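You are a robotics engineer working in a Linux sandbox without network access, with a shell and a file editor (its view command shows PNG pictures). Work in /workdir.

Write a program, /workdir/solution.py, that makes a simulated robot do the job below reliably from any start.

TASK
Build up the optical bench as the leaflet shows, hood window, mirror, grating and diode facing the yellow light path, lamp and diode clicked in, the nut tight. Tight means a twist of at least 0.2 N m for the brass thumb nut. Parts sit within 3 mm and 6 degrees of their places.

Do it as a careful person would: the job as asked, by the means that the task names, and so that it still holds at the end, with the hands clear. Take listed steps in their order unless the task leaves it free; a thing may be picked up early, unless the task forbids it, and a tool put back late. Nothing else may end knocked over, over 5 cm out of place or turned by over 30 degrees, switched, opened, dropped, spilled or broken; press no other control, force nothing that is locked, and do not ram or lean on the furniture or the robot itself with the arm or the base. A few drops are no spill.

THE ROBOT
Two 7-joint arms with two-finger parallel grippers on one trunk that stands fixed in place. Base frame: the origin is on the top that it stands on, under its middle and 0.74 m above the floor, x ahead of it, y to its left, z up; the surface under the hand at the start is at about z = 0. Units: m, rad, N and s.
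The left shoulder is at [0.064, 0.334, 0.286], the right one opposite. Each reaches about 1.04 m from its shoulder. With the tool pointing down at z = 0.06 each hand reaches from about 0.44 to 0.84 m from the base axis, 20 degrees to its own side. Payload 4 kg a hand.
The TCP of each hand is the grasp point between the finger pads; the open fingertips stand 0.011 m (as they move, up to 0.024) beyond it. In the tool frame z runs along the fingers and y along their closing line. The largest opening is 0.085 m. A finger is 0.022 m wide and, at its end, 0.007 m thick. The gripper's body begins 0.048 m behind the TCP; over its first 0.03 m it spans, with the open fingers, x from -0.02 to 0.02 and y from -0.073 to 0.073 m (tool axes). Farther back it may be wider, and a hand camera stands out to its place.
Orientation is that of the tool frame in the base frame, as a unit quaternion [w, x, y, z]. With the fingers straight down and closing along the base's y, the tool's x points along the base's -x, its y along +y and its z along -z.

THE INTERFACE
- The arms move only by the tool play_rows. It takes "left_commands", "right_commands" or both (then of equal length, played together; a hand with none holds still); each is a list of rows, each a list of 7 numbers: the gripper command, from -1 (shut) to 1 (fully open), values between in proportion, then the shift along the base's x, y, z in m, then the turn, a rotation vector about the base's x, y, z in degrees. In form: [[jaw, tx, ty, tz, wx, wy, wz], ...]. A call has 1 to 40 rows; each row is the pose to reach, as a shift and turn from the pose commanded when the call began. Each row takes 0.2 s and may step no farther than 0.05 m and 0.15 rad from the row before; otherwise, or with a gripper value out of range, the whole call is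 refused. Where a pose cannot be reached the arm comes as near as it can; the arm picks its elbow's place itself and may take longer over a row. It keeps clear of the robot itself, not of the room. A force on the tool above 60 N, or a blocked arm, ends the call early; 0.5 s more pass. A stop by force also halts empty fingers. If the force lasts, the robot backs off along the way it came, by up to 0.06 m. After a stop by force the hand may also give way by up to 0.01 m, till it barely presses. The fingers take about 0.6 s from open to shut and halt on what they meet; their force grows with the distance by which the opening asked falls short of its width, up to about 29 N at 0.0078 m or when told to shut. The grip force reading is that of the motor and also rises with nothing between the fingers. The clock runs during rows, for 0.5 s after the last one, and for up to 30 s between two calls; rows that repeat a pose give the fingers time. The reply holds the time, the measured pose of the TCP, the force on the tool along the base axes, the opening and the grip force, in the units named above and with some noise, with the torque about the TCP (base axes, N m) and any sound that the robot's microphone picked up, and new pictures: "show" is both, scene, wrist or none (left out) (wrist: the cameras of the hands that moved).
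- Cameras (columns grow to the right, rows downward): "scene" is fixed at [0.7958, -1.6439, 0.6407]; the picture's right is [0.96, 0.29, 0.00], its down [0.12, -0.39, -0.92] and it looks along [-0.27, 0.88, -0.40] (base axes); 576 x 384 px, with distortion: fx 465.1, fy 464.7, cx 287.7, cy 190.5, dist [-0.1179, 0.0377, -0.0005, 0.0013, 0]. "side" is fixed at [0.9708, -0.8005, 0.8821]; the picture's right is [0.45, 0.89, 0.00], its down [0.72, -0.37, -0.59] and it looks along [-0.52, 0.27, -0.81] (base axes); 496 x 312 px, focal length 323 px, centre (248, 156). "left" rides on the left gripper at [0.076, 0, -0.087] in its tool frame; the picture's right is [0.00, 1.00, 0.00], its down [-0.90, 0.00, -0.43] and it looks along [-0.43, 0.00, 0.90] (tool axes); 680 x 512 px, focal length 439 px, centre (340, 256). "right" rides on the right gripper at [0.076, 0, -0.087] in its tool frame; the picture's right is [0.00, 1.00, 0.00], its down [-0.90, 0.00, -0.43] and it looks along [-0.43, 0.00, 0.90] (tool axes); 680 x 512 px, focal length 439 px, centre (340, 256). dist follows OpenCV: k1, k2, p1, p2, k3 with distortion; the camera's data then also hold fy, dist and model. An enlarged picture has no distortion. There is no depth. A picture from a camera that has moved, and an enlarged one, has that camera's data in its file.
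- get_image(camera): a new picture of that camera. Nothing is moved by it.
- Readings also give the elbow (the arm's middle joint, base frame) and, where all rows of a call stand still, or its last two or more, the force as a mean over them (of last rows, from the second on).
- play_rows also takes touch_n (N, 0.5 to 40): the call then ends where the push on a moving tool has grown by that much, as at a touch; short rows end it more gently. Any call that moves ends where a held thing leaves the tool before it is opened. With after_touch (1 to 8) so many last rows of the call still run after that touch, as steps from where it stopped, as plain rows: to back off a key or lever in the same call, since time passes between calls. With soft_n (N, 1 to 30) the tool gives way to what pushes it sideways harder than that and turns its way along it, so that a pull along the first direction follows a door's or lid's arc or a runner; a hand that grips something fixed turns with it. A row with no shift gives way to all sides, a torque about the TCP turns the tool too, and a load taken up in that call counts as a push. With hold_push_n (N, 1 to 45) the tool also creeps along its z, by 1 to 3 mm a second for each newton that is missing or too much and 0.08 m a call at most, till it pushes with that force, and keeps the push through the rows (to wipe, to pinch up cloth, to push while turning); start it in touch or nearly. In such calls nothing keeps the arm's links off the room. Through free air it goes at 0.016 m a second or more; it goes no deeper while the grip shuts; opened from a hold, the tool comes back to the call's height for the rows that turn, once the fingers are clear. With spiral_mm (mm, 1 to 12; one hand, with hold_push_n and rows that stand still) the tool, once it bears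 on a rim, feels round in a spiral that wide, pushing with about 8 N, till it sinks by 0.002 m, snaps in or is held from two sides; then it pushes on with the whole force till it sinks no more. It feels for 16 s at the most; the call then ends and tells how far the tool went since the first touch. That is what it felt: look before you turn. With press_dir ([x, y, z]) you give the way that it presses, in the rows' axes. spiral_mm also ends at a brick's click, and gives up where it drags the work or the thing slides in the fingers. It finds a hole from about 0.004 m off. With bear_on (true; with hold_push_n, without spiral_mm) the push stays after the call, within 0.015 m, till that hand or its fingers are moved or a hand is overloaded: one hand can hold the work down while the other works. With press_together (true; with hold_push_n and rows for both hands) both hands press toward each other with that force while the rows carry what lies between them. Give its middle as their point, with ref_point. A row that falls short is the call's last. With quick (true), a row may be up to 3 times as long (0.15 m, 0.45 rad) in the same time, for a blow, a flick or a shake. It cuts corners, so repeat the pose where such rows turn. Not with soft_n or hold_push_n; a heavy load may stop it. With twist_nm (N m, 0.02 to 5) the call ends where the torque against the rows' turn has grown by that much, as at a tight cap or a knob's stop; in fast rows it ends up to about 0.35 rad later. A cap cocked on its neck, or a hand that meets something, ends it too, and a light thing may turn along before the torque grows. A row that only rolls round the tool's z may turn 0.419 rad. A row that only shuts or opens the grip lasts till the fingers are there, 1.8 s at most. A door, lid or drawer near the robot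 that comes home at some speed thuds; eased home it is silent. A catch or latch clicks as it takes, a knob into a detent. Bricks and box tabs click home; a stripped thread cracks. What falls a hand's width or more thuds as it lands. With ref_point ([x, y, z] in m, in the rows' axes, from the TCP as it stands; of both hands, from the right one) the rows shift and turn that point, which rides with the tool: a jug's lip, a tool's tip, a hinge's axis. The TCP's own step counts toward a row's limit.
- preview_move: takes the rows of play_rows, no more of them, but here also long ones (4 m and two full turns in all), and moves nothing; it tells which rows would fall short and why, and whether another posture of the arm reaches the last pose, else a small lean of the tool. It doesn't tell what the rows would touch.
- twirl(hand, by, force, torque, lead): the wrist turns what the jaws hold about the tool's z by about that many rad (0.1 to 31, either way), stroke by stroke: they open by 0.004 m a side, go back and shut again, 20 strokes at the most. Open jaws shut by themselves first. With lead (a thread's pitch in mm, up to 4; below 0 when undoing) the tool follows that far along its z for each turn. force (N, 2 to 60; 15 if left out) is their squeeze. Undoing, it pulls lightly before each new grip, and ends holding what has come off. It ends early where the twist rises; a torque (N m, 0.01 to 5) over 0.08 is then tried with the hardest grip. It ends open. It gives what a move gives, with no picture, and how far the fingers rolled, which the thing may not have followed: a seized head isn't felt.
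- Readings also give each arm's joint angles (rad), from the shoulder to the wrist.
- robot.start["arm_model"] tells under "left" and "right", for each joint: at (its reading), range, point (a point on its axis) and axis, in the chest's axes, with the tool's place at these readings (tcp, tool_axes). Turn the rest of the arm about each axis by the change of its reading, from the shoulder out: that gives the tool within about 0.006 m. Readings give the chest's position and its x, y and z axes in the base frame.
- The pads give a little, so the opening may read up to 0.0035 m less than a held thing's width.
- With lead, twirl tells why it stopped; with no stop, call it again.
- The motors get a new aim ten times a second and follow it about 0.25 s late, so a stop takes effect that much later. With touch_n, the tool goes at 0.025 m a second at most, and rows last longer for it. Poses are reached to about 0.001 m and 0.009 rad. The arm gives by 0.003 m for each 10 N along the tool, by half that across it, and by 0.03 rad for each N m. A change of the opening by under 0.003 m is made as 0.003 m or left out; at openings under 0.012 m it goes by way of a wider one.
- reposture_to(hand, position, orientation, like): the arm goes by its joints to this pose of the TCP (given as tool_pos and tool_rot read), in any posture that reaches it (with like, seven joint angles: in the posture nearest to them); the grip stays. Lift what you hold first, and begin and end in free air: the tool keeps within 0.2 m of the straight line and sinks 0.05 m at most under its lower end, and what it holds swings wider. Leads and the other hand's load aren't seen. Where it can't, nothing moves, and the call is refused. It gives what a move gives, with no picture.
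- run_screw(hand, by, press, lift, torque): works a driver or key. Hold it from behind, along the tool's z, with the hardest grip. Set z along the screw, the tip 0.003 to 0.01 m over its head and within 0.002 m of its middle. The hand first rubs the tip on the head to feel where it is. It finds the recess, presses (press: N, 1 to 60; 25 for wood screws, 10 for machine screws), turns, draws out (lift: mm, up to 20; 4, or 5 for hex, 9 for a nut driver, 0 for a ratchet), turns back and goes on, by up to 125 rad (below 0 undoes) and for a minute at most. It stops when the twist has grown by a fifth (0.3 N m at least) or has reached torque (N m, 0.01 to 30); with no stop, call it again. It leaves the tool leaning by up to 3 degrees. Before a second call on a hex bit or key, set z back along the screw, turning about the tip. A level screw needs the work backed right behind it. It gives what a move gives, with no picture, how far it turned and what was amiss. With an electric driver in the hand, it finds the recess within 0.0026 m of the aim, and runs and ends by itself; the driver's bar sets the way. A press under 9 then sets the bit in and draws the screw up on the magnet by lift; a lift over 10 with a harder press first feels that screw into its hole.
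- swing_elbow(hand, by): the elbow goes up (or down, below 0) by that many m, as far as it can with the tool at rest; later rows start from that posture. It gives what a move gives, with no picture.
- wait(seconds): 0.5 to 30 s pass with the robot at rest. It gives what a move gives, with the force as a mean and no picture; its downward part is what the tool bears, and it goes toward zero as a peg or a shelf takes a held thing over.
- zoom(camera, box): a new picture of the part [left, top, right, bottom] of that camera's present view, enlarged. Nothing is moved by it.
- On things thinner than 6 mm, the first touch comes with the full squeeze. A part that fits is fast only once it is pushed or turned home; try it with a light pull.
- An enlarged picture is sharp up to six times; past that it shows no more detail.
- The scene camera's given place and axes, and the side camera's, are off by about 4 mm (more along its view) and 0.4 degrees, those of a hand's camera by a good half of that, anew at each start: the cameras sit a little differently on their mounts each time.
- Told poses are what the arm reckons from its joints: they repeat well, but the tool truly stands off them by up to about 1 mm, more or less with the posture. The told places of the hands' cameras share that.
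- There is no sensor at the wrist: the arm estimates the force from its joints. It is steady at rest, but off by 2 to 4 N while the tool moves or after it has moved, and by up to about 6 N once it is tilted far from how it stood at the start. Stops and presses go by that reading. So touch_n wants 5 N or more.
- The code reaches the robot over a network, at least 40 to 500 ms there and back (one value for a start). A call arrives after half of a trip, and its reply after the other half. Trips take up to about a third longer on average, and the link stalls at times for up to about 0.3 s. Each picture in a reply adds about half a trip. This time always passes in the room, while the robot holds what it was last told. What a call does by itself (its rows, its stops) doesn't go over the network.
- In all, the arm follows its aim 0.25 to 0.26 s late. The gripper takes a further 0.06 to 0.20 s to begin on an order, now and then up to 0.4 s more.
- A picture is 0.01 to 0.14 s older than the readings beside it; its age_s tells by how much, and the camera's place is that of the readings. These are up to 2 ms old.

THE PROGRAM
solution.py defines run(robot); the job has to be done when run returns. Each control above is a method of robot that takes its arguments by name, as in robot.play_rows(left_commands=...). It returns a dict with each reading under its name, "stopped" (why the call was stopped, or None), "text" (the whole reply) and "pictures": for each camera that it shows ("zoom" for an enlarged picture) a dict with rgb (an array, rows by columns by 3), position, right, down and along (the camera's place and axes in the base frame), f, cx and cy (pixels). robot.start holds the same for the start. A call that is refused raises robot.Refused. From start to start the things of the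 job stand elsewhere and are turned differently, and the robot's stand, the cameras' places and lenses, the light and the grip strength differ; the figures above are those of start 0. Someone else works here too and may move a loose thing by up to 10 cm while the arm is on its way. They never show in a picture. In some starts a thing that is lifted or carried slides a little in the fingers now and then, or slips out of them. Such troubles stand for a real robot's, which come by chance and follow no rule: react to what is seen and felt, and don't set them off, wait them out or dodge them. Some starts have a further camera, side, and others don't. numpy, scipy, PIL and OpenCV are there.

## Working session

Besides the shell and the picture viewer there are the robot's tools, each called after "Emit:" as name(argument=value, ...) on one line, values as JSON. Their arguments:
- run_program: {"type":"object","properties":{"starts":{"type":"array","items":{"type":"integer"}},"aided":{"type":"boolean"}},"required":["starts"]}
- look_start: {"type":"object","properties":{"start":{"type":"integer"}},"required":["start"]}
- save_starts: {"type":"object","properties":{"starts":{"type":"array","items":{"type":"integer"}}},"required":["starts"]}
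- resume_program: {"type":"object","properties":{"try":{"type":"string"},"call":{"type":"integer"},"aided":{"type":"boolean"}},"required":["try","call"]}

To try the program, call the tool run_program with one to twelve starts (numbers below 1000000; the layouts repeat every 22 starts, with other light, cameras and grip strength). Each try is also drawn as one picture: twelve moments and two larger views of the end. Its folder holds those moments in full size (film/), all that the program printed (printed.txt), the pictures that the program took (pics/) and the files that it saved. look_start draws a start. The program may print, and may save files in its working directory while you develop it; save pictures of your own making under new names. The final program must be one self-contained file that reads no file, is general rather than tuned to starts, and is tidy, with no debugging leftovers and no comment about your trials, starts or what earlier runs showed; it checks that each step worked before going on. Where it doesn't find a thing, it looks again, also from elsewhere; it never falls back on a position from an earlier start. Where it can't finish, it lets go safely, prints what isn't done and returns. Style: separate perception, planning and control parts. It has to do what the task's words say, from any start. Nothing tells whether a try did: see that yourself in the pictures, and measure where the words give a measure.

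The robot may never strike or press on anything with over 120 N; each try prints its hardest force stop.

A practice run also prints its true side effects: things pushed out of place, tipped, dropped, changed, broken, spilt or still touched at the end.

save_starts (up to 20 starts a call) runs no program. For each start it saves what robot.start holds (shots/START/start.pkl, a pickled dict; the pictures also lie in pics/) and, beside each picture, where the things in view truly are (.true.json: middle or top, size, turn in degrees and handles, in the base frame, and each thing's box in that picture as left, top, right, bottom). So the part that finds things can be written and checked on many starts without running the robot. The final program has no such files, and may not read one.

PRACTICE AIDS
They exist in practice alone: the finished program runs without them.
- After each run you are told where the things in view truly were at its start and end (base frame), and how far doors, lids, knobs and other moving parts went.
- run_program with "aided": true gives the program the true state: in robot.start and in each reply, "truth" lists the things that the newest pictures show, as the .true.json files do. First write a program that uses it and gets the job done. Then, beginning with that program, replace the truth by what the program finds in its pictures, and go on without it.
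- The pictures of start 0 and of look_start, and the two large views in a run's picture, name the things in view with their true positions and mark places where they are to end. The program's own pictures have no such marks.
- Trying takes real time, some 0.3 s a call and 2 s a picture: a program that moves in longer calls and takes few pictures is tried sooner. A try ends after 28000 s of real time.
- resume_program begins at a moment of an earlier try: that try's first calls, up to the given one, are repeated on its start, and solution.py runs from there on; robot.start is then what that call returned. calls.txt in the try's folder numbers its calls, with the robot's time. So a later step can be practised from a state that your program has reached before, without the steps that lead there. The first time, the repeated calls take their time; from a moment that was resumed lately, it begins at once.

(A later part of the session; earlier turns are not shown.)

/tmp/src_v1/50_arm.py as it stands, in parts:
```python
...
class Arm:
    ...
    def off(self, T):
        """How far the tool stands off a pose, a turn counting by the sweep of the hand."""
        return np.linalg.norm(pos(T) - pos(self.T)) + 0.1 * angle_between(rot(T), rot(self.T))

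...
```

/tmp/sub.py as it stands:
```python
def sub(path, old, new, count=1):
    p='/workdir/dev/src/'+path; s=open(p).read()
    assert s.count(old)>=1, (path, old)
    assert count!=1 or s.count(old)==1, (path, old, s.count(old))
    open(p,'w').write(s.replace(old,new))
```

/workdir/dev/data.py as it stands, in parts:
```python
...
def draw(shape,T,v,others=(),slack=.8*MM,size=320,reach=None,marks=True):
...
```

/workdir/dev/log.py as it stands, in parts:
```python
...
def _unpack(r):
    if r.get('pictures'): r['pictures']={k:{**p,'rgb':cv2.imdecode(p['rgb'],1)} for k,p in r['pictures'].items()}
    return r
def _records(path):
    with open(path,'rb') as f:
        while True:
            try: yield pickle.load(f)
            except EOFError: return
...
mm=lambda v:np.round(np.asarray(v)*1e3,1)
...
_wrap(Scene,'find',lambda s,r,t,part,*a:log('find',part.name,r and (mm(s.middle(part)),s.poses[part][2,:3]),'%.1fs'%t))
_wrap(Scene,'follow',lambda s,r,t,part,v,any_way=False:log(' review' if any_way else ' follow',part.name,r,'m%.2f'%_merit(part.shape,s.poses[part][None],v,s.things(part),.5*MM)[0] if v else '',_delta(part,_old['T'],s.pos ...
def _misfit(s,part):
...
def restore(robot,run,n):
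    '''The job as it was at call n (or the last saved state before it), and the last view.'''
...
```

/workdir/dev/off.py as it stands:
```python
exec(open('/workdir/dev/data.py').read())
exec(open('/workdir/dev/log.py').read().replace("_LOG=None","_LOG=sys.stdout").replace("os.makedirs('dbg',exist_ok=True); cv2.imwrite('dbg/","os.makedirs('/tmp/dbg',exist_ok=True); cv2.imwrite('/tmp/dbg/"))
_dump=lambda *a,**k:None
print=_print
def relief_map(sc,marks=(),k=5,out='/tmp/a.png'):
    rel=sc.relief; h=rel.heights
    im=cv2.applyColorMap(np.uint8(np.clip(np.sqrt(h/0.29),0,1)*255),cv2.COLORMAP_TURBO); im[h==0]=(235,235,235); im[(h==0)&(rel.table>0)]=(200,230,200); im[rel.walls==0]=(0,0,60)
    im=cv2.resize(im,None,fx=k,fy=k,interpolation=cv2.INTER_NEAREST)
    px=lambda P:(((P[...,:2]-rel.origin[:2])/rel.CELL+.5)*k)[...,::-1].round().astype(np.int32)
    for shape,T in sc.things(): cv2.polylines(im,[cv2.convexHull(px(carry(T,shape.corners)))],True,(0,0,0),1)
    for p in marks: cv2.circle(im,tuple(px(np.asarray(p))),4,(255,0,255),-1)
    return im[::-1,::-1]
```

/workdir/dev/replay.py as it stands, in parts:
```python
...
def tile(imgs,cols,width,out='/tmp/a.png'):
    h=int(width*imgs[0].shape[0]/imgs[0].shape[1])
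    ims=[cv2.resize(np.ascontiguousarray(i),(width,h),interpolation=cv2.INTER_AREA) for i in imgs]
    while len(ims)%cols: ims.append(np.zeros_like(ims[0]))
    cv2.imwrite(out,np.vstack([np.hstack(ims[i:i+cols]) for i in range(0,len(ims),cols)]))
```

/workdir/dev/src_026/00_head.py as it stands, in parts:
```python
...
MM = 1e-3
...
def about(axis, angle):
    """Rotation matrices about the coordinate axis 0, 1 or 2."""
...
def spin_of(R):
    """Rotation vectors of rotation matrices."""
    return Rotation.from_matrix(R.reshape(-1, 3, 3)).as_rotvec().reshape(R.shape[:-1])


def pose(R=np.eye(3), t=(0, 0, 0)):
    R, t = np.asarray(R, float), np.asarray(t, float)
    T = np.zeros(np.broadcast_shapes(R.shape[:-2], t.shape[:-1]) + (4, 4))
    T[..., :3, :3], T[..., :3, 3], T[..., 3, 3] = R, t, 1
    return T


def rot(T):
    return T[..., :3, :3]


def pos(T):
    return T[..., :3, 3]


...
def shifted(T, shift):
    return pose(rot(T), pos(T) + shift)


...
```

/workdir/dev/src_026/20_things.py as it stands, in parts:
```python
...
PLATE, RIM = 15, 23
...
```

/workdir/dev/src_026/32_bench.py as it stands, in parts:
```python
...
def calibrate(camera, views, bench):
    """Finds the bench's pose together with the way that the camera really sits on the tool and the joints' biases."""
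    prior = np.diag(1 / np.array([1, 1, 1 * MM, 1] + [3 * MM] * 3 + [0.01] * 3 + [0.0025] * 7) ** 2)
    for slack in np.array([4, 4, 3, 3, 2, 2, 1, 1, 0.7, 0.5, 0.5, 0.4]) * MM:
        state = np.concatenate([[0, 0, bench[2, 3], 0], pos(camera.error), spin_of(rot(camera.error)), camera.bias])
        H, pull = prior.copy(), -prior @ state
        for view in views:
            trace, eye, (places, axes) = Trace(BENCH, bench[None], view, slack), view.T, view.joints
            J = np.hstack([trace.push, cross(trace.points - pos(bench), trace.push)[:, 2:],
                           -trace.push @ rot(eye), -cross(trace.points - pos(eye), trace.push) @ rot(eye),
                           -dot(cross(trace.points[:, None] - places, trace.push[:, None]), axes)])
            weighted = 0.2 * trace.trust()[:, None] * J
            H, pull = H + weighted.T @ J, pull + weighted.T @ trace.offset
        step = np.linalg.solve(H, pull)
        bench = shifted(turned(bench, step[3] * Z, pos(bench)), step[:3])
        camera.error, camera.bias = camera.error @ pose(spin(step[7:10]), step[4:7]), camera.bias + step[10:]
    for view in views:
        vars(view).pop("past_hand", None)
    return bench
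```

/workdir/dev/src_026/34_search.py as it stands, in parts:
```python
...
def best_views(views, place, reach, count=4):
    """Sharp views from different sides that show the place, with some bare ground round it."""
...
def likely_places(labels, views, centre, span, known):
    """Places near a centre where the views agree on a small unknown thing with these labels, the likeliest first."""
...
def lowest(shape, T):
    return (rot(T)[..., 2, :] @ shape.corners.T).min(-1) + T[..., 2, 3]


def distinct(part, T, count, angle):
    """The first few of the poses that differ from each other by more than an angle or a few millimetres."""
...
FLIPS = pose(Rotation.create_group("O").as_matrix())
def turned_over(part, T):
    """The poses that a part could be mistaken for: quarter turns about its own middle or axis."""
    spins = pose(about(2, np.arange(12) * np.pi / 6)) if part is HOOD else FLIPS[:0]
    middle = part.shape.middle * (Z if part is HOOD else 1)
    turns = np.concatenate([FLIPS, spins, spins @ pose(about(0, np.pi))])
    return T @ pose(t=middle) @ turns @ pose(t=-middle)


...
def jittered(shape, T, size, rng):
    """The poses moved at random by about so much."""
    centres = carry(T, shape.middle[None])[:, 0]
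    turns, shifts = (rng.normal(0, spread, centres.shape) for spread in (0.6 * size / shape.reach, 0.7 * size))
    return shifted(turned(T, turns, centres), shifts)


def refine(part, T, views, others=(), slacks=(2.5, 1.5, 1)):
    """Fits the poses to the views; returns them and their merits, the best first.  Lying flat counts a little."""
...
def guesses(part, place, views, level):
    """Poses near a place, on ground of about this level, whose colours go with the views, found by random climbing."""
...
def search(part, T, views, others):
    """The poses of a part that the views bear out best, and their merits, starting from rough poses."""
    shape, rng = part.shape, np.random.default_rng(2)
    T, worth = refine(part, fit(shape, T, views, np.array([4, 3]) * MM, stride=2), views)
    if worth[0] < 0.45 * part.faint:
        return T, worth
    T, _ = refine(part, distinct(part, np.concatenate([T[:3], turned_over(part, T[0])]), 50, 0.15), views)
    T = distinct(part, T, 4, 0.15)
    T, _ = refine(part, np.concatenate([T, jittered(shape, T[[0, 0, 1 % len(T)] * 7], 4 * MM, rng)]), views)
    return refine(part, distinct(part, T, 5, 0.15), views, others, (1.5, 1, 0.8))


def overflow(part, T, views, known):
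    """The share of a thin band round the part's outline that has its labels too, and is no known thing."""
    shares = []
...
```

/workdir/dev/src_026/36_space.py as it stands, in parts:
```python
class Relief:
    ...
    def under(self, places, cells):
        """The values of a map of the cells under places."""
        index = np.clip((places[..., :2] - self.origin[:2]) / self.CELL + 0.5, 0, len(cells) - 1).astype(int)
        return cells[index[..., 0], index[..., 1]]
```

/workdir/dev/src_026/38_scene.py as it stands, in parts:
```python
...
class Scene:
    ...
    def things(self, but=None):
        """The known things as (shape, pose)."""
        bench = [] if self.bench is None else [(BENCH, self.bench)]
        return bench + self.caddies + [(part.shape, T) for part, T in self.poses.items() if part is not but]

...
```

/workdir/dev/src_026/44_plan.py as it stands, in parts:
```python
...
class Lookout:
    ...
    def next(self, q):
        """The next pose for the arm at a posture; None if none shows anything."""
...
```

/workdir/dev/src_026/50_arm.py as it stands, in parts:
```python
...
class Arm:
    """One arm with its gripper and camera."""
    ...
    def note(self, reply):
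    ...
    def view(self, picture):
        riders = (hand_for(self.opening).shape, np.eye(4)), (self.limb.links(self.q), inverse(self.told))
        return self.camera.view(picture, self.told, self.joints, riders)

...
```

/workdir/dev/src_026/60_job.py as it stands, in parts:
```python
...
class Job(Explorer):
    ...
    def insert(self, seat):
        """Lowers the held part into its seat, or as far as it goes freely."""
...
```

```bash
cd /workdir && cat > /tmp/t2.py <<'EOF'
exec(open('/workdir/dev/off.py').read())
run='026_start63'
job,_=restore(None,run,84); arm=job.arm; cam=arm.camera
recs=_records(f'/workdir/runs/{run}/record.pkl'); next(recs); V={}
for i,(name,kw,r) in enumerate(recs,1):
    if i>172: break
    if isinstance(r,str): continue
    if name in('zoom','get_image'): V[i]=arm.view(list(_unpack(r)['pictures'].values())[0])
    elif arm.side+'_tool_pos' in r: Arm.note.__wrapped__(arm,r)
sc=job.scene
print(sorted(V))
P=np.array([.5171,-.8009,.0111])
for a,b in ((68,74),(75,84),(85,105),(106,127),(128,148),(149,170)):
    vs=[v for i,v in V.items() if a<=i<=b]
    cen=P if b<90 else pos(sc.bench)+PLATE*MM*Z
    places=likely_places(LAMP.labels,vs,cen,.13 if b<75 else .26 if b<90 else .52,sc.things())
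    d=np.linalg.norm((places-P)[:,:2],axis=1)
    print(a,b,len(vs),len(places),np.flatnonzero(d<.03),mm(places[d<.03]),sc.relief.under(places[d<.03],sc.relief.bulky))
    for place in places[d<.03]:
        ch=best_views(vs,place,.04)
        if len(ch)<2: print('few'); continue
        T,w=search(LAMP,guesses(LAMP,place,ch,0),ch,sc.things())
        print(' ',len(ch),w[:3],mm(pos(T[0])),T[0][2,:3],lowest(LAMP.shape,T[0])*1e3,overflow(LAMP,T[0],ch,sc.things()))
EOF
OMP_NUM_THREADS=1 python3 /tmp/t2.py
```

```text
[5, 7, 9, 11, 13, 15, 18, 20, 22, 24, 27, 29, 31, 33, 35, 37, 39, 41, 44, 50, 53, 60, 66, 70, 72, 74, 76, 78, 80, 82, 84, 86, 88, 90, 92, 94, 97, 99, 101, 103, 105, 107, 109, 112, 114, 117, 119, 121, 123, 125, 127, 129, 131, 133, 135, 137, 139, 141, 143, 145, 148, 150, 152, 154, 156, 159, 161, 163, 165, 167, 170]
68 74 3 5 [0] [[ 519.1 -810.9    8. ]] [False]
  3 [0.55 0.52 0.45] [ 520.5 -829.    12.7] [ 0.01  1.   -0.08] -2.4748936359261475 0.0
75 84 5 14 [0] [[ 521.1 -814.9    8. ]] [False]
  4 [0.22 0.19 0.19] [ 514.3 -783.8    8.1] [-0.99 -0.04  0.12] -3.727283301528033 0.004264406791661528
85 105 10 63 [4] [[ 520.6 -812.9    8. ]] [False]
  4 [0.17 0.16 0.14] [ 513.9 -782.6   13. ] [-1.  0. -0.] 0.0 0.009088903501043622
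106 127 10 62 [6] [[ 520.6 -812.9    8. ]] [False]
  4 [0.24 0.21 0.19] [ 515.3 -796.8   13. ] [-1.  0.  0.] 1.734723475976807e-15 0.1133187001715612
128 148 10 62 [3] [[ 520.6 -812.9    8. ]] [False]
  4 [0.34 0.32 0.23] [ 521.  -828.9   13.5] [ 0.    0.99 -0.11] -3.120125199615973 0.0013986013986013986
149 170 10 49 [4] [[ 520.6 -812.9    8. ]] [False]
  3 [0.21 0.21 0.19] [ 515.  -783.     9.8] [ 0.05 -1.    0.03] -2.9001107097885517 0.017369727047146403
```

```bash
cd /workdir && cat >> /tmp/t2.py <<'EOF'
T0=None
ims=[]
vs=[v for i,v in V.items() if 68<=i<=74]
T0=search(LAMP,guesses(LAMP,np.array([.5191,-.8109,.008]),vs,0),vs,sc.things())[0][0]
for a,b in ((68,74),(75,84),(85,105),(106,127),(128,148),(149,170)):
    vs=[v for i,v in V.items() if a<=i<=b]
    ch=best_views(vs,np.array([.5206,-.8129,.008]),.04)
    T,w=refine(LAMP,T0[None],ch,sc.things())
    print(a,w,mm(pos(T[0])),lowest(LAMP.shape,T[0])*1e3)
    ims+=[draw(LAMP.shape,T[0],v,size=260) for v in ch]+[np.zeros((260,260,3),np.uint8)]*(4-len(ch))
tile(ims,4,260,'/tmp/a.png')
EOF
OMP_NUM_THREADS=1 python3 /tmp/t2.py | tail -6
```

```text
68 [0.56 0.54] [ 520.5 -829.1   12.8] -3.0761878329963084
75 [0.44] [ 520.5 -828.6   13.1] -3.455656097947412
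85 [0.41 0.39] [ 520.4 -828.9   13.1] -2.729422382948404
106 [0.38] [ 520.1 -828.9   14.2] -3.624212404480147
128 [0.34] [ 520.8 -829.1   13.9] -3.90743592126035
149 [0.38 0.36] [ 520.5 -828.6   14.2] -2.719079809346105
```

View /tmp/a.png

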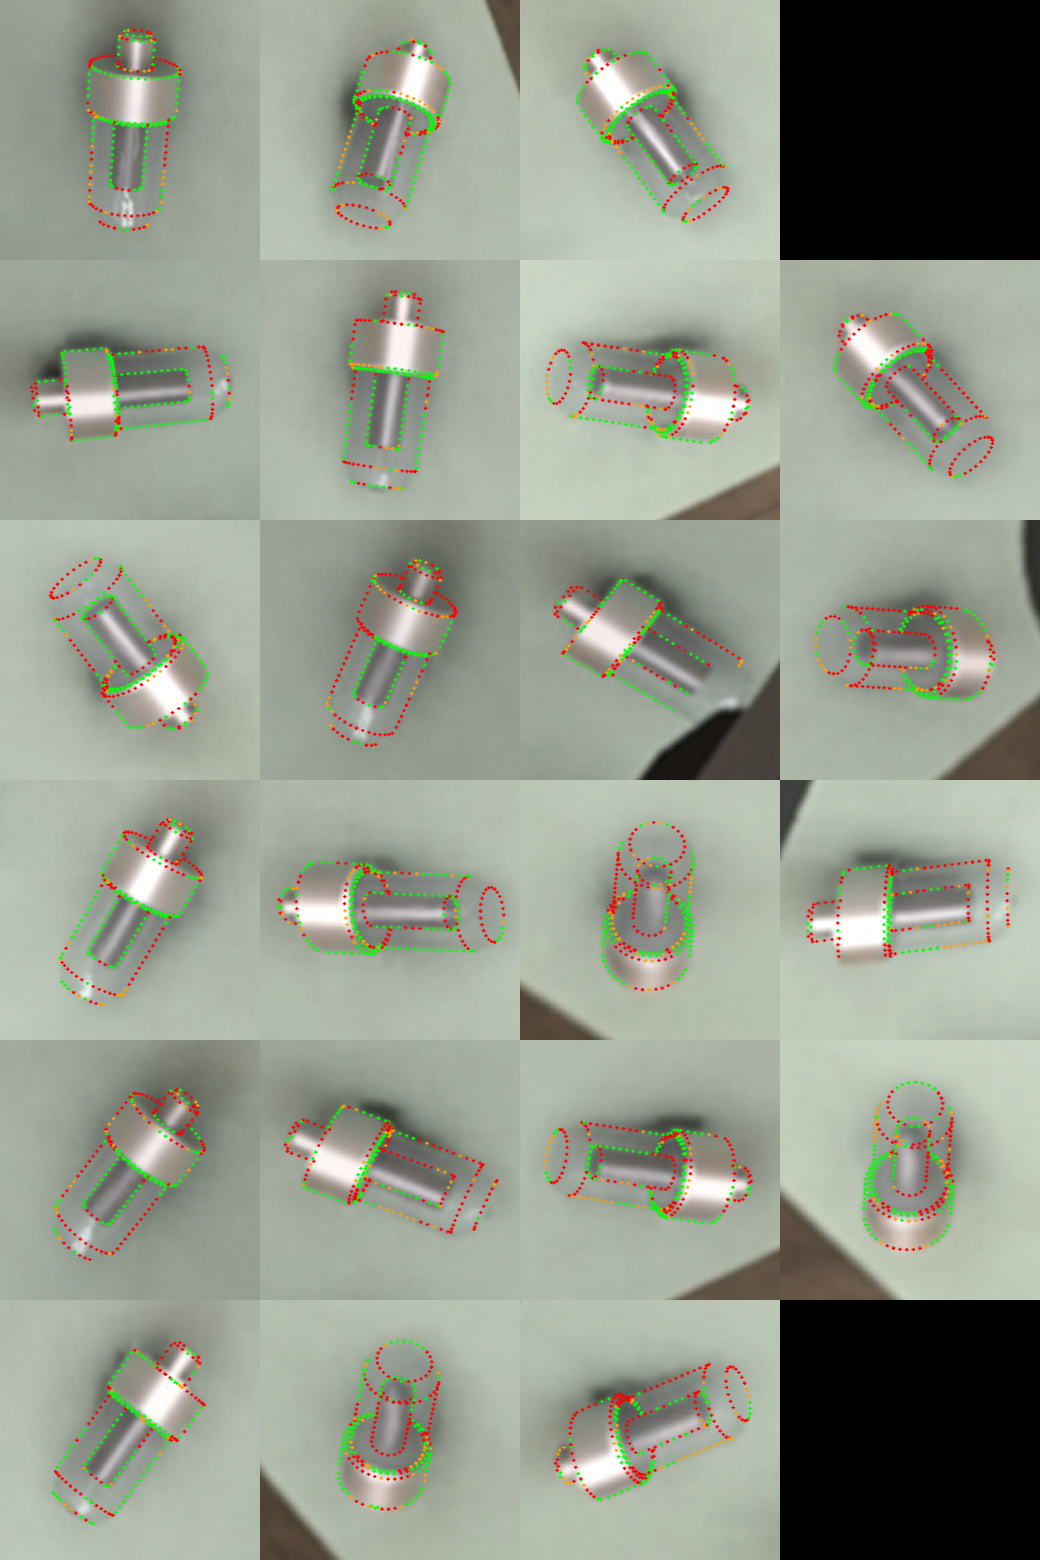

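```bash
cd /workdir && cat /tmp/regress.py; cat /tmp/sub.py; cat dev/build.py; cat dev/src/22_parts.py; grep -n "LAMP\|lamp" dev/src/20_things.py
```

```text
import sys,pickle,time,numpy as np,cv2
exec(open('/workdir/solution.py').read())
def recs(path):
    with open(path,'rb') as f:
        while True:
            try: yield pickle.load(f)
            except EOFError: return
def unpack(r):
    if r.get('pictures'): r['pictures']={k:{**p,'rgb':cv2.imdecode(p['rgb'],1)} for k,p in r['pictures'].items()}
    return r
class End(BaseException): pass
class Fake:
    class Refused(Exception): pass
    def __init__(s,run):
        s.it=recs(f'/workdir/runs/{run}/record.pkl'); s.start=unpack(next(s.it)[2]); s.n=0; s.worst=0
    def __getattr__(s,name):
        def call(**kw):
            s.n+=1; n,k,r=next(s.it)
            if n!=name or set(k)!=set(kw): raise End(f'{s.n}: {name} {list(kw)} vs {n} {list(k)}')
            for a in k:
                if not isinstance(k[a],str):
                    if np.shape(k[a])!=np.shape(kw[a]): raise End(f'{s.n} shape {a}')
                    d=np.abs(np.array(k[a],float)-np.array(kw[a],float)).max(); s.worst=max(s.worst,d)
                    if d>1e-3: raise End(f'{s.n} {name} {a} {d}')
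            if isinstance(r,str): raise s.Refused(r)
            return unpack(r)
        return call
f=Fake(sys.argv[1]); t=time.time()
try: run(f)
except End as e: print('diverged',e)
print(f.n,f.worst,time.time()-t)
def sub(path, old, new, count=1):
    p='/workdir/dev/src/'+path; s=open(p).read()
    assert s.count(old)>=1, (path, old)
    assert count!=1 or s.count(old)==1, (path, old, s.count(old))
    open(p,'w').write(s.replace(old,new))
import glob,sys
src=''.join(open(f).read() for f in sorted(glob.glob('/workdir/dev/src/*.py')))
extra=''.join('\n\n'+open(f).read() for f in sys.argv[1:])
open('/workdir/solution.py','w').write(src+extra)


class Part:
    """A part of the job.

    labels:  the labels of the pixels that give it away
    enough:  the merit from which a fit of its shape counts
    seat:    its pose in the bench's frame
    entry:   how far above the seat it first meets the bench or another part, in mm
    twins:   how many turns about its z leave it the same
    axes:    the lines along which the fingers may close on it
    downs:   the directions in its frame that point down where it stands steadily on the table
    step:    how far apart the grasps that are tried on it lie, in mm
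    faint:   the merit that will do in a search from afar, if that is less than enough
    """

    def __init__(self, name, shape, labels, enough, seat, entry, twins=1, axes=(X, Y, Z), downs=(-Z, X, -X, Y, -Y),
                 step=3, faint=None):
        self.name, self.shape, self.labels, self.enough, self.faint = name, shape, labels, enough, faint or enough
        self.seat, self.entry, self.holds = seat, entry * MM, [(shape, axis, step) for axis in axes]
        self.twins = pose(about(2, np.arange(twins) * 2 * np.pi / twins))
        self.is_round = twins > 2
        turns = [rot(frame(axis=-unit(down))).T for down in downs]
        self.rests = np.array([pose(R, -(R @ shape.middle) * (1, 1, 0) - (shape.corners @ R[2]).min() * Z) for R in turns])


def pocket_seat(name):
    x, y, yaw = POCKETS[name][:3]
    return frame(x, y, PLATE, yaw=yaw)


FAN = heading(np.radians(np.arange(0, 180, 15)))
METAL = ("grey", "dark", "copper", "floor")
# In the order of the leaflet's steps.
PARTS = LAMP, HOOD, LENS, SLIT, MIRROR, GRATING, DIODE, CELL, NUT = (
    Part("lamp", lamp_shape(), METAL, 0.42, frame(*SOCKET, PLATE + 0.6), 10, 24, [Y], [(1, 0, 0.07)], 1.5, 0.24),
    Part("hood", hood_shape(), METAL, 0.35, frame(*SOCKET, PLATE), 56, 1, FAN,
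         [-Z, (0.52, 0.85, -0.07), (0.52, -0.85, -0.07)], 4),
    Part("lens", lens_shape(), ("red",), 0.5, pocket_seat("lens"), 8, 2),
    Part("slit", slit_shape(), ("brass",), 0.45, pocket_seat("slit"), 8, 2),
    Part("mirror", mirror_shape(), ("blue",), 0.5, pocket_seat("mirror"), 8),
    Part("grating", grating_shape(), ("green",), 0.55, pocket_seat("grating"), 8),
    Part("diode", diode_shape(), ("green",), 0.55, pocket_seat("diode"), 8, 1, [X, Y], [-Z, (-1, 0, 0.11), Y, -Y], 2),
    Part("cell", cell_shape(), METAL, 0.38, pocket_seat("cell"), 47, downs=[-Z, X, -X, -Y]),
    Part("nut", nut_shape(), ("brass",), 0.62, frame(*STUD, 49), 13, 24, [Y, Z], [-Z, X], 1.5, 0.42))
NUT_WIDTH, NUT_LEAD = 25.2 * MM, 1.1
DIODE.holds += [(add_eye(Shape(2, 1)).done(), axis, 1) for axis in FAN[:, [2, 0, 1]]]
25:    """The lamp's socket and the stud."""
131:def lamp_shape():
```

```bash
cd /workdir && cat dev/src/30_view.py; nproc; free -g | head -2
```

```text
# ======================================================================================
# Perception
# ======================================================================================

class Camera:
    """A hand camera: how it sits on the tool, how far its arm's joints stand off their readings, what is white to it."""

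    MOUNT = pose(unit([[0, -0.9027, -0.4303], [1, 0, 0], [0, -0.4303, 0.9027]]), (0.0757, 0, -0.087))

    def __init__(self, picture):
        self.f, self.size = picture["f"], np.array(picture["rgb"].shape[1::-1])
        self.error, self.bias = np.eye(4), np.zeros(7)
        self.turn, self.shift, self._offsets = np.eye(3), np.zeros(3), []
        self.white, self.table = np.zeros(3), np.zeros(3)

    @property
    def mount(self):
        return self.MOUNT @ self.error

    def bend(self, joints):
        """The motion from the tool's told pose to its true one, given the places and axes of the joints."""
        places, axes = joints
        return pose(spin(self.bias @ axes), self.bias @ cross(places, axes))

    def view(self, picture, tool, joints, riders):
        """The view of a picture.  Its told pose is finer than the tool's, but stands off it by a fixed amount."""
        told, nominal = told_pose(picture), tool @ self.MOUNT
        self._offsets.append(np.concatenate([pos(nominal) - pos(told), spin_of(rot(nominal) @ rot(told).T)]))
        mean = np.mean(self._offsets[:40], axis=0)
        self.shift, self.turn = mean[:3], spin(mean[3:])
        return View(self, picture, joints, riders)

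    def balance(self, view, bench):
        """Takes the grey of the bench as neutral, and notes the tone of the table round it."""
        spots = grid(np.arange(-170, 171, 10), np.arange(-120, 121, 10), [PLATE])
        outside = (np.abs(spots[:, :2]) - (115, 68)).max(1)
        uv, _, shown = view.shows(carry(bench, spots * MM))
        tones = tones_of(sample(view.rgb, uv))
        self.white, self.table = (np.median(tones[shown & where], 0) for where in (outside < -5, outside > 20))
        self.white[2] = self.table[2]

    def pixels(self, tool, points):
        """Where whole pictures from the tool poses would show the points, and whether they would."""
        local = carry(inverse(tool @ self.mount), points)
        uv = self.size / 2 + self.f * local[..., :2] / np.maximum(local[..., 2:], 1e-3)
        return uv, ((uv > 8) & (uv < self.size - 8)).all(-1)


class View:
    """A picture, the pose of its camera (x right, y down, z along) and what hides things in it.

    The riders are the parts of the robot and its load, as (shape, pose in the tool frame).
    """

    def __init__(self, camera, picture, joints=np.zeros((2, 7, 3)), riders=()):
        self.camera, self.told, self.joints, self.riders = camera, told_pose(picture), joints, list(riders)
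        self.rgb, self.f = np.ascontiguousarray(picture["rgb"]), picture["f"]
        self.centre = np.array([picture["cx"], picture["cy"]]) - 0.5

    @property
    def T(self):
        camera = self.camera
        return camera.bend(self.joints) @ pose(camera.turn @ rot(self.told), pos(self.told) + camera.shift) @ camera.error

    @property
    def robot_parts(self):
        tool = self.T @ inverse(self.camera.mount)
        return [(shape, tool @ T) for shape, T in self.riders]

    def project(self, points):
        """Pixel places and depths of points."""
        T = self.T
        local = (points - pos(T)) @ rot(T)
        depth = np.maximum(local[..., 2], 1e-3)
        return self.centre + self.f * local[..., :2] / depth[..., None], depth

    def rays(self, uv):
        flat = (np.asarray(uv, float) - self.centre) / self.f
        return unit(np.concatenate([flat, np.ones_like(flat[..., :1])], -1)) @ rot(self.T).T

    def past_hand(self):
        """The part of the picture that looks past the fingers and the arm."""
        height, width = self.rgb.shape[:2]
        ways = self.rays(grid(np.arange(1.5, height, 4), np.arange(1.5, width, 4))[:, ::-1])
        hidden = hidden_by(self.robot_parts, pos(self.T) + ways, pos(self.T))
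        hidden = cv2.dilate(hidden.reshape(len(range(2, height, 4)), -1).astype(np.uint8), np.ones((3, 3)))
        return cv2.resize(hidden, (width, height), interpolation=cv2.INTER_NEAREST) == 0

    def mask(self, shape, grip):
        """Notes that a thing in the hand hides a part of the picture."""
        self.riders.append((shape, inverse(grip)))
        vars(self).pop("past_hand", None)

    def shows(self, points, others=()):
        """Pixel places and depths of points, and whether the picture shows them."""
        uv, depth = self.project(points)
        height, width = self.rgb.shape[:2]
        shown = ((uv > 3) & (uv < (width - 4, height - 4))).all(-1)
        doubtful = shown & ~pixel_at(self.past_hand, uv)
        shown[doubtful] = ~hidden_by(self.robot_parts, points[doubtful], pos(self.T))
        shown[shown] = ~hidden_by(others, points[shown], pos(self.T))
        return uv, depth, shown

    def labels(self):
        """The index in LABELS of each pixel."""
        smooth = cv2.bilateralFilter(self.rgb, 5, 18, 2)
        red, blue, light = np.moveaxis(tones_of(smooth) - self.camera.white.astype(np.float32), -1, 0)
        table = self.camera.table - self.camera.white
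        tinted = np.hypot(red - table[0], blue - table[1]) < 0.055
        if (tinted & (light > -0.7)).mean() > 0.1:
            light = light - np.clip(np.percentile(light[::4, ::4][tinted[::4, ::4]], 60), -0.5, 0.3)
        self.light = light.astype(np.float16)
        rules = {
            "table": tinted & (light > -0.8) & (light < 0.35),
            "red": (red > 0.45) & (blue > -0.5) & (red + blue > 0.2),
            "blue": (red < -0.2) & (blue > 0.2),
            "green": (red < -0.28) & (blue < -0.2) & (blue - 0.5 * red < 0),
            "brass": (blue < -0.52) & (red > -0.2),
            "floor": (red > 0.06) & (red - blue > 0.15) & (light < -0.45) & (light > -1.3),
            "dark": light < -0.75,
            "copper": (red > 0.12) & (blue < -0.17),
            "tan": (np.abs(red - 0.025) < 0.055) & (blue < -0.092) & (blue > -0.24) & (light < 0.25),
            "grey": np.hypot(red, blue) < 0.2}
        *codes, other = (np.uint8(LABELS.index(name)) for name in (*rules, "other"))
        return np.select(list(rules.values()), codes, other)

    def has(self, *names):
        """A map of the pixels with one of these labels."""
        return np.isin(LABELS, names)[self.labels]

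    def labels_at(self, uv):
        return pixel_at(self.labels, uv + 0.5)

    def outline(self, things):
        """A map that is 1 where things, given as (shape, pose), would show."""
        mask = np.zeros(self.rgb.shape[:2], np.uint8)
        for shape, T in things:
            for solid in shape.solids:
                uv, depth = self.project(carry(T, solid.corners))
                if depth.min() > 0.01:
                    cv2.fillConvexPoly(mask, cv2.convexHull(uv.round().astype(np.int32)), 1)
        return mask.astype(np.float32)

    def explained(self, known):
        """A map that is 1 where the picture shows the bare table or one of the known things."""
        def near(mask, size):
            return cv2.dilate(mask.astype(np.uint8), np.ones((int(size * self.f / 439) | 1,) * 2)) > 0

        benches, caddies = ([thing for thing in known if thing[0] in kinds] for kinds in ((BENCH,), CADDIES))
        parts = [thing for thing in known if thing[0] not in (BENCH, *CADDIES)] + [(POSTS, T) for _, T in benches]
        edges = self.edge_field(0)
        clear = near(self.outline(parts), 9) | self.has("table") & (edges[..., 0] + edges[..., 2] < 0.5)
        for plates, bare in ((caddies, self.has(*GROUND)),
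                             (benches, self.has("table") | self.has("dark", "grey") & (self.light < -0.3))):
            clear |= near(self.outline(plates), 15) & ~near(~near(bare, 9), 9)
        return cv2.medianBlur((clear & self.past_hand).astype(np.uint8), 3)

    @functools.lru_cache(16)
    def edge_field(self, level):
        """The colour structure tensor of the picture shrunk by 2 ** level, in units of a clear edge."""
        image = self.rgb.astype(np.float32)
        for _ in range(level):
            image = cv2.pyrDown(image)
        image = cv2.GaussianBlur(image, (0, 0), 0.6 if level else 0.8)
        light = cv2.GaussianBlur(image.mean(2), (0, 0), 4) + 60
        gx, gy = (cv2.Scharr(image, cv2.CV_32F, *way) / 32 for way in ((1, 0), (0, 1)))
        field = np.dstack([dot(gx, gx), dot(gx, gy), dot(gy, gy)]) / light[..., None] ** 2
        clear = max(0.03, 4 * np.sqrt(np.percentile(field[::3, ::3, 0] + field[::3, ::3, 2], 35)))
        return (field / clear ** 2).astype(np.float32)


def told_pose(picture):
    return pose(spin(spin_of(np.column_stack([picture[k] for k in ("right", "down", "along")]))), picture["position"])


def fixed_view(picture):
    """The view of a fixed camera, freed of its distortion."""
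    K = np.array([[picture["f"], 0, picture["cx"]], [0, picture["f"], picture["cy"]], [0, 0, 1]])
    rgb = cv2.undistort(np.ascontiguousarray(picture["rgb"]), K, np.array(picture.get("dist", [0.0] * 5), float))
    return View(Camera(picture), {**picture, "rgb": rgb})


def tones_of(rgb):
    """Logarithms of red over green, of blue over green and of the brightness."""
    logs = np.log(rgb.astype(np.float32) + 4)
    return np.stack([logs[..., 0] - logs[..., 1], logs[..., 2] - logs[..., 1], logs.max(-1)], -1)


def blurred(image, size):
    return cv2.blur(image.astype(np.float32), (int(size) | 1,) * 2)


def pixel_at(image, uv):
    """An image's values in the pixels that hold the places uv, or in the nearest ones."""
    height, width = image.shape
    return image[np.clip(uv[..., 1], 0, height - 1).astype(int), np.clip(uv[..., 0], 0, width - 1).astype(int)]


def sample(image, uv):
    """An image's values at the places uv, zero outside it."""
    flat = uv.reshape(-1, 2).astype(np.float32)
    padded = np.zeros((len(flat) // 1024 + 1, 1024, 2), np.float32)
    padded.reshape(-1, 2)[:len(flat)] = np.clip(flat, -1e4, 1e4)
    values = cv2.remap(image, padded, None, cv2.INTER_LINEAR)
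    return values.reshape((-1,) + image.shape[2:])[:len(flat)].reshape(uv.shape[:-1] + image.shape[2:])


def hidden_by(others, points, eye):
    """Whether points are hidden from the eye by other things, given as (shape, pose)."""
    hidden = np.zeros(points.shape[:-1], bool)
    for shape, T in others:
        local, ways = (points - pos(T)) @ rot(T), unit((eye - points) @ rot(T))
        aside = cross(shape.middle - local, ways)
        near = ~hidden & (dot(aside, aside) < shape.reach ** 2)
        if near.any():
            hidden[near] = shape.hides(local[near], ways[near], np.linalg.norm(eye - points[near], axis=-1))
    return hidden


class Trace:
    """The edges that a shape would show in a view at several poses, and the picture's edges near them."""

    def __init__(self, shape, T, view, slack, others=(), stride=1):
        pick, camera = slice(None, None, stride), view.T
        tangent, outward = shape.tangent[pick], shape.outward[pick]
        way = unit(carry(inverse(T), pos(camera)[None]) - shape.edge[pick])
        first, second = dot(way, shape.first[pick]), dot(way, shape.second[pick])
        owner, index = np.nonzero((np.maximum(first, second) > 0.1) | shape.is_outline[pick])
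        way, crease = way[owner, index], np.minimum(first, second)[owner, index] > 0
        side = unit(cross(tangent[index], way))
        side *= np.where(dot(side, outward[index]) < 0, -1, 1)[:, None]
        local = shape.edge[pick][index] + shape.radius[pick][index, None] * np.where(crease[:, None], outward[index], side)
        points = np.einsum("nij,nj->ni", rot(T)[owner], local) + pos(T)[owner]
        uv, depth, shown = view.shows(points, others)
        shown[shown] = ~shape.hides(local[shown], way[shown])
        owner, index, points, way, crease, uv, depth = (a[shown] for a in (owner, index, points, way, crease, uv, depth))
        plane = cross(points - pos(camera), np.einsum("nij,nj->ni", rot(T)[owner], tangent[index])) @ rot(camera)
        plane /= np.hypot(plane[:, 0], plane[:, 1])[:, None] + 1e-12
        self.owner, self.index, self.points, self.uv = owner, index * stride, points, uv
        self.normal, self.push, self.pixel = plane[:, :2], plane @ rot(camera).T, depth / view.f
        self.length = stride * (shape.length * shape.weight)[self.index] * np.sqrt(
            np.maximum(1 - dot(way, tangent[index]) ** 2, 0))
        self.blunt = crease & (shape.radius[self.index] > 0.3 * MM)
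        self._search(view, slack)

    def _search(self, view, slack):
        """Finds each sample's offset to the picture's edges, and how well they bear it out (0 to 1)."""
        pixel = np.median(self.pixel) if len(self.pixel) else 1.0
        level = int(np.clip(np.round(np.log2(slack / pixel / 1.8)), 0, 3))
        step = self.pixel * 2 ** level
        spread = np.clip(slack / pixel / 2 ** level, 0.7, 5)
        offsets = np.arange(-np.ceil(2.2 * spread) - 1, np.ceil(2.2 * spread) + 2, dtype=np.float32)
        uv, normal = (self.uv / 2 ** level).astype(np.float32), self.normal.astype(np.float32)
        field = sample(view.edge_field(level), uv[:, None] + offsets[:, None] * normal[:, None])
        nx, ny = normal.T[:, :, None]
        across = nx * nx * field[..., 0] + 2 * nx * ny * field[..., 1] + ny * ny * field[..., 2]
        strength = np.sqrt(np.maximum(across - 3 * (field[..., 0] + field[..., 2] - across), 0))
        before, here, after = strength[:, :-2], strength[:, 1:-1], strength[:, 2:]
        peak = (here >= before) & (here > after)
        place = offsets[1:-1] + peak * (after - before) / np.maximum(4 * here - 2 * before - 2 * after, 1e-6)
        support = peak * np.maximum(here - 0.2, 0) / (here + 0.6) * np.exp(-0.5 * (place / np.float32(spread)) ** 2)
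        self.support, vote = support.max(1), support * support * support
        self.offset = step * (vote * place).sum(1) / (vote.sum(1) + 1e-12)
        self.slack = spread * step

    def trust(self):
        """The weights of the offsets in a least squares fit."""
        return self.length * self.support / (self.support + 0.15) * np.where(self.blunt, 0.3, 1) / self.slack ** 2 / (4 * MM)

    def total(self, values, count):
        """The sums of values over the samples of each of the poses."""
        return sparse.csr_matrix((np.ones(len(self.owner)), (self.owner, np.arange(len(self.owner)))),
                                 (count, len(self.owner))) @ values


def fit(shape, T, views, slacks, others=(), stride=1, freedom=np.eye(6), prior=None):
    """Moves poses till the shape's edges lie on those of the views, one step for each slack.

    Motions are shifts and turns about the shape's middle.  The columns of freedom are the allowed ones;
    a prior is an expected pose and the information matrix of the motion away from it.
    """
    for slack in slacks:
        centre = carry(T, shape.middle[None])[:, 0]
        H = np.tile(np.diag([1, 1, 1] + [shape.reach ** 2] * 3) * 0.3 / slack ** 2, (len(T), 1, 1))
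        pull = np.zeros((len(T), 6))
        for view in views:
            trace = Trace(shape, T, view, slack, others, stride)
            J = np.hstack([trace.push, cross(trace.points - centre[trace.owner], trace.push)])
            weighted = trace.trust()[:, None] * J
            H += trace.total((weighted[:, :, None] * J[:, None]).reshape(-1, 36), len(T)).reshape(-1, 6, 6)
            pull += trace.total(weighted * trace.offset[:, None], len(T))
        if prior:
            expected, information = prior
            shift = carry(expected, shape.middle[None])[..., 0, :] - centre
            H += information
            pull += np.hstack([shift, spin_of(rot(expected) @ transposed(rot(T)))]) @ information
        step = np.linalg.solve(freedom.T @ H @ freedom, (pull @ freedom)[..., None])[..., 0] @ freedom.T
        T = shifted(turned(T, step[:, 3:], centre), step[:, :3])
    return T


def edge_support(shape, T, views, slack, others=(), stride=1):
    """For each pose: the length of edge that the views bear out, and the length that they should show."""
    found, due = np.zeros(len(T)), np.zeros(len(T))
    for view in views:
        trace = Trace(shape, T, view, slack, others, stride)
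        found += trace.total(trace.length * trace.support, len(T))
        due += trace.total(trace.length, len(T))
    return found, due
2
               total        used        free      shared  buff/cache   available
Mem:               3           0           2           0           0           3
```

```bash
cd /workdir && cat > /tmp/e.py <<'EOF'
import sys; sys.path.insert(0,'/tmp')
from sub import sub
sub('34_search.py','''    """The poses that a part could be mistaken for: quarter turns about its own middle or axis."""
    spins = pose(about(2, np.arange(12) * np.pi / 6)) if part is HOOD else FLIPS[:0]
    middle = part.shape.middle * (Z if part is HOOD else 1)
    turns = np.concatenate([FLIPS, spins, spins @ pose(about(0, np.pi))])
    return T @ pose(t=middle) @ turns @ pose(t=-middle)''','''    """The poses that a part could be mistaken for: quarter turns about its middle, and moves about or along its axis."""
    moves = {HOOD: pose(about(2, np.arange(12) * np.pi / 6)),
             LAMP: shifted(np.eye(4), np.outer(np.arange(-15, 16, 5) * MM, Z))}.get(part, FLIPS[:0])
    middle = part.shape.middle * (Z if part is HOOD else 1)
    return T @ pose(t=middle) @ np.concatenate([FLIPS, moves, moves @ pose(about(0, np.pi))]) @ pose(t=-middle)''')
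EOF
python3 /tmp/e.py && python3 dev/build.py dev/log.py && cat dev/lib.py | head -20 && OMP_NUM_THREADS=1 python3 /tmp/t2.py | tail -18; cat /tmp/cal2.py
```

```text
import glob,json,pickle,os,sys,time
for _f in sorted(glob.glob('/workdir/dev/src/*.py')): exec(compile(open(_f).read(),_f,'exec'))
np.set_printoptions(precision=3,suppress=True,linewidth=180)
NAMES=dict(bench='optical bench',lens='red lens holder',slit='brass slit plate',mirror='blue mirror holder',grating='green grating holder',cell='flow cell',hood='lamp hood',diode='diode board',lamp='deuterium lamp',nut='brass thumb nut')
def truth(s):
    tr={}
    for f in glob.glob(f'/workdir/shots/{s%22}/pics/*.true.json'):
        j=json.load(open(f))
        for t in (j if isinstance(j,list) else j.get('things',j.get('truth',[]))): tr[t['name']]=t
    return tr
def start(s): return pickle.load(open(f'/workdir/shots/{s}/start.pkl','rb'))
68 74 3 5 [0] [[ 519.1 -810.9    8. ]] [False]
  3 [0.26 0.22 0.18] [ 513.9 -783.8    9.2] [ 0.02 -1.    0.08] -3.03081213371042 0.0061147695202257765
75 84 5 14 [0] [[ 521.1 -814.9    8. ]] [False]
  4 [0.39 0.28 0.25] [ 520.5 -828.7   13.1] [-0.99  0.12 -0.11] -3.1914676275959923 0.0
85 105 10 63 [4] [[ 520.6 -812.9    8. ]] [False]
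  4 [0.36 0.19 0.17] [ 520.4 -828.9   13.2] [-0.97 -0.21 -0.09] -2.4466839319580993 0.0
106 127 10 62 [6] [[ 520.6 -812.9    8. ]] [False]
  4 [0.24 0.21 0.21] [ 515.3 -796.8   13. ] [-1.  0.  0.] 1.734723475976807e-15 0.11339118791369815
128 148 10 62 [3] [[ 520.6 -812.9    8. ]] [False]
  4 [0.34 0.32 0.23] [ 521.  -828.9   13.5] [ 0.    0.99 -0.11] -3.1181978799562153 0.0013986013986013986
149 170 10 49 [4] [[ 520.6 -812.9    8. ]] [False]
  3 [0.39 0.35 0.28] [ 520.6 -828.5   14.1] [-0.01  0.99 -0.1 ] -1.9924128744681462 0.0
68 [0.29 0.28] [ 513.7 -782.9   13. ] 1.734723475976807e-15
75 [0.27 0.25] [ 514.2 -784.     7.8] -3.7451900584760156
85 [0.21 0.16] [ 514.2 -782.6   13. ] 0.0
106 [0.25 0.21] [ 512.6 -782.3   13. ] 5.204170427930421e-15
128 [0.19 0.15] [ 515.7 -782.8   13. ] 0.0
149 [0.21 0.2 ] [ 515.1 -783.1    9.7] -3.2121752896117575
import pickle,glob,os,numpy as np
from scipy.spatial.transform import Rotation
np.set_printoptions(precision=2,suppress=True,linewidth=200)
A=[]
for r in sorted(glob.glob('/workdir/runs/02[156789]*/state')+glob.glob('/workdir/runs/01[78]*/state')):
    fs=sorted(os.listdir(r),key=lambda f:int(f[:-4]))
    if len(fs)<30: continue
    ds=[pickle.load(open(r+'/'+f,'rb')) for f in fs[8:]]
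    d=ds[-1]; c=d['camera']; bz=np.median([x['bench'][2,3] for x in ds])*1e3
    A.append((c['shift'][2]*1e3,bz))
    print(r.split('/')[3],d['side'][0],'shift',c['shift']*1e3,np.degrees(Rotation.from_matrix(c['turn']).as_rotvec()),'bz %.1f'%bz,'err',c['error'][:3,3]*1e3,np.degrees(Rotation.from_matrix(c['error'][:3,:3]).as_rotvec()),c.get('bias',np.zeros(0))*1e3)
A=np.array(A); print(np.corrcoef(A.T),np.polyfit(*A.T,1),A.std(0),(A[:,1]-A[:,0]).std())
```

```bash
cd /workdir && cat > /tmp/t3.py <<'EOF'
exec(open('/workdir/dev/off.py').read())
run='026_start63'
job,_=restore(None,run,84); arm=job.arm; cam=arm.camera
recs=_records(f'/workdir/runs/{run}/record.pkl'); next(recs); V={}
for i,(name,kw,r) in enumerate(recs,1):
    if i>172: break
    if isinstance(r,str): continue
    if name in('zoom','get_image'): V[i]=arm.view(list(_unpack(r)['pictures'].values())[0])
    elif arm.side+'_tool_pos' in r: Arm.note.__wrapped__(arm,r)
sc=job.scene
if len(sys.argv)>1:
    src=open('/workdir/dev/src/32_bench.py').read().replace('[1, 1, 1 * MM, 1]','[1, 1, %s * MM, 1]'%sys.argv[1]); exec(src)
    ov=[v for i,v in V.items() if i<=27]; cl=[v for i,v in V.items() if 27<i<=35]
    cam.error=np.eye(4); cam.bias=np.zeros(7)
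    B=calibrate(cam,ov,sc.bench); B=calibrate(cam,ov+cl,B); sc.bench=B
    print(pos(cam.error)*1e3,np.degrees(spin_of(rot(cam.error))),cam.bias*1e3,pos(B)*1e3)
rng=np.random.default_rng(5); n=0; t=time.time()
for a,b in ((68,74),(75,84),(85,105),(106,127),(128,148),(149,170)):
    vs=[v for i,v in V.items() if a<=i<=b]; out=[]
    for k in range(5):
        place=np.array([.5206,-.8129,.008])+rng.normal(0,.003,3)*(1,1,0)
        ch=best_views(vs,place,.04)
        T,w=search(LAMP,guesses(LAMP,place,ch,0),ch,sc.things())
        ok=np.linalg.norm(pos(T[0])[:2]-(.5205,-.829))<.004; n+=ok
        out.append('%.2f%s'%(w[0],'*' if ok else ' '))
    print(a,*out,'low %.1f'%(lowest(LAMP.shape,T[0])*1e3))
print(n,time.time()-t)
EOF
export OMP_NUM_THREADS=1; (python3 /tmp/t3.py > /tmp/o1 2>&1 &) ; python3 /tmp/t3.py 0.25; sleep 3; cat /tmp/o1
```

```text
[-1.37  1.88 -0.7 ] [-0.03 -0.04  0.04] [-0.    1.8   0.28 -0.48 -0.05  0.01  0.4 ] [ 464.89 -544.6    -0.5 ]
68 0.58* 0.58* 0.58* 0.30  0.56* low -1.3
75 0.48* 0.46* 0.47* 0.46* 0.31* low -1.6
85 0.21  0.35* 0.39* 0.43* 0.41* low -0.9
106 0.25  0.25  0.24  0.25  0.41* low -0.4
128 0.40* 0.36* 0.21  0.37* 0.21  low 0.0
149 0.38* 0.41* 0.40* 0.40* 0.26  low -1.8
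21 20.973331451416016
68 0.53* 0.53* 0.56* 0.56* 0.26  low 0.0
75 0.42* 0.23  0.22  0.39* 0.42* low -3.2
85 0.19  0.38* 0.37* 0.19  0.19  low 0.0
106 0.24  0.24  0.40* 0.41* 0.41* low -1.4
128 0.37* 0.35* 0.34* 0.34* 0.29* low -3.8
149 0.39* 0.39* 0.39* 0.36* 0.21  low -2.9
21 20.643746376037598
```

```bash
cd /workdir && cat > /tmp/e.py <<'EOF'
import sys; sys.path.insert(0,'/tmp')
from sub import sub
sub('34_search.py','''    if worth[0] < 0.45 * part.faint:
        return T, worth
    T, _ = refine(part, distinct(part, np.concatenate([T[:3], turned_over(part, T[0])]), 50, 0.15), views)
    T = distinct(part, T, 4, 0.15)
    T, _ = refine(part, np.concatenate([T, jittered(shape, T[[0, 0, 1 % len(T)] * 7], 4 * MM, rng)]), views)
    return''','''    if worth[0] < 0.45 * part.faint:
        return T, worth
    for _ in range(3):
        before = worth[0]
        T, _ = refine(part, distinct(part, np.concatenate([T[:3], turned_over(part, T[0])]), 50, 0.15), views)
        T = distinct(part, T, 4, 0.15)
        T, worth = refine(part, np.concatenate([T, jittered(shape, T[[0, 0, 1 % len(T)] * 7], 4 * MM, rng)]), views)
        if not max(0.65 * part.faint, before + 0.01) < worth[0] < part.enough:
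            break
    return''')
sub('32_bench.py','[1, 1, 1 * MM, 1]','[1, 1, 0.25 * MM, 1]')
EOF
python3 /tmp/e.py; sed -i 's/\[1, 1, 1 \* MM, 1\]/[1, 1, 0.25 * MM, 1]/' /tmp/t3.py
export OMP_NUM_THREADS=1; (python3 /tmp/t3.py > /tmp/o1 2>&1 &) ; python3 /tmp/t3.py 0.25; sleep 5; cat /tmp/o1; sed -n 128,145p dev/src/20_things.py
```

```text
[-1.37  1.88 -0.7 ] [-0.03 -0.04  0.04] [-0.    1.8   0.28 -0.48 -0.05  0.01  0.4 ] [ 464.89 -544.6    -0.5 ]
68 0.58* 0.58* 0.58* 0.56* 0.56* low -1.3
75 0.48* 0.46* 0.47* 0.46* 0.46* low -1.6
85 0.21  0.42* 0.42* 0.43* 0.41* low -0.9
106 0.41* 0.41* 0.41* 0.40* 0.41* low -0.4
128 0.37* 0.36* 0.21  0.37* 0.21  low 0.0
149 0.38* 0.40* 0.40* 0.40* 0.38* low -1.1
27 26.455145359039307
68 0.53* 0.53* 0.56* 0.56* 0.51* low -2.9
75 0.42* 0.40* 0.40* 0.39* 0.42* low -3.2
85 0.19  0.38* 0.37* 0.19  0.19  low 0.0
106 0.24  0.22  0.36* 0.34* 0.36* low -2.8
128 0.31* 0.30* 0.34* 0.34* 0.33* low -3.0
149 0.39* 0.38* 0.38* 0.37* 0.37* low -1.9
25 30.343942165374756
    return shape.done()


def lamp_shape():
    shape = Shape(2)
    shape.lathe([(0, 0), (3.9, 0), (5, 1.1), (5, 9.4), (13, 9.4), (13, 22), (12, 23), (11, 23)], "metal")
    shape.lathe([(4.9, 23), (4.9, 44.7), (0, 44.7)], "metal")
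    shape.lathe([(11, 23), (11, 50.5), (8, 56), (0, 56)], "glass", weight=0.5, opaque=False)
    return shape.done()


def nut_shape():
    shape = Shape(1.5, 1.8)
    shape.lathe([(4.2, 0), (7.6, 0), (7.6, 5.3), (12.6, 5.3), (12.6, 14.2), (11.9, 15), (3.7, 15)], "brass")
    shape.circle(3.7, 15, weight=1.5)
    return shape.done()
```

```bash
cd /workdir && sed -i "s/        out.append/        ok or print('   wrong',a,mm(pos(T[0])),T[0][:3,2],w[:3],mm(carry(T[0],LAMP.shape.middle[None])))\n        out.append/" /tmp/t3.py && echo "print(mm(LAMP.shape.middle))" >> /tmp/t3.py; export OMP_NUM_THREADS=1; (python3 /tmp/t3.py > /tmp/o1 2>&1 &) ; python3 /tmp/t3.py 0.25; sleep 5; cat /tmp/o1
```

```text
[-1.37  1.88 -0.7 ] [-0.03 -0.04  0.04] [-0.    1.8   0.28 -0.48 -0.05  0.01  0.4 ] [ 464.89 -544.6    -0.5 ]
68 0.58* 0.58* 0.58* 0.56* 0.56* low -1.3
75 0.48* 0.46* 0.47* 0.46* 0.46* low -1.6
   wrong 85 [ 514.1 -782.    13. ] [ 0.21 -0.98  0.  ] [0.21 0.2  0.18] [[ 519.9 -809.4   13. ]]
85 0.21  0.42* 0.42* 0.43* 0.41* low -0.9
106 0.41* 0.41* 0.41* 0.40* 0.41* low -0.4
   wrong 128 [ 517.2 -796.5   13. ] [ 0.13 -0.99  0.  ] [0.21 0.2  0.2 ] [[ 520.8 -824.2   13. ]]
   wrong 128 [ 517.2 -796.5   13. ] [ 0.13 -0.99 -0.  ] [0.21 0.2  0.2 ] [[ 520.8 -824.3   13. ]]
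128 0.37* 0.36* 0.21  0.37* 0.21  low 0.0
149 0.38* 0.40* 0.40* 0.40* 0.38* low -1.1
27 24.5479097366333
[ 0.  0. 28.]
68 0.53* 0.53* 0.56* 0.56* 0.51* low -2.9
75 0.42* 0.40* 0.40* 0.39* 0.42* low -3.2
   wrong 85 [ 516.  -797.2   13. ] [ 0.13 -0.99 -0.  ] [0.19 0.17 0.16] [[ 519.7 -825.    13. ]]
   wrong 85 [ 516.  -797.2   13. ] [ 0.13 -0.99 -0.  ] [0.19 0.18 0.16] [[ 519.7 -825.    13. ]]
   wrong 85 [ 516.  -797.2   13. ] [ 0.13 -0.99 -0.  ] [0.19 0.18 0.16] [[ 519.7 -825.    13. ]]
85 0.19  0.38* 0.37* 0.19  0.19  low 0.0
   wrong 106 [ 515.3 -796.9   13. ] [ 0.14 -0.99 -0.  ] [0.24 0.21 0.21] [[ 519.3 -824.6   13. ]]
   wrong 106 [ 515.9 -797.1   13. ] [ 0.11 -0.99  0.  ] [0.22 0.21 0.21] [[ 518.9 -825.    13. ]]
106 0.24  0.22  0.36* 0.34* 0.36* low -2.8
128 0.31* 0.30* 0.34* 0.34* 0.33* low -3.0
149 0.39* 0.38* 0.38* 0.37* 0.37* low -1.9
25 27.769457578659058
[ 0.  0. 28.]
```

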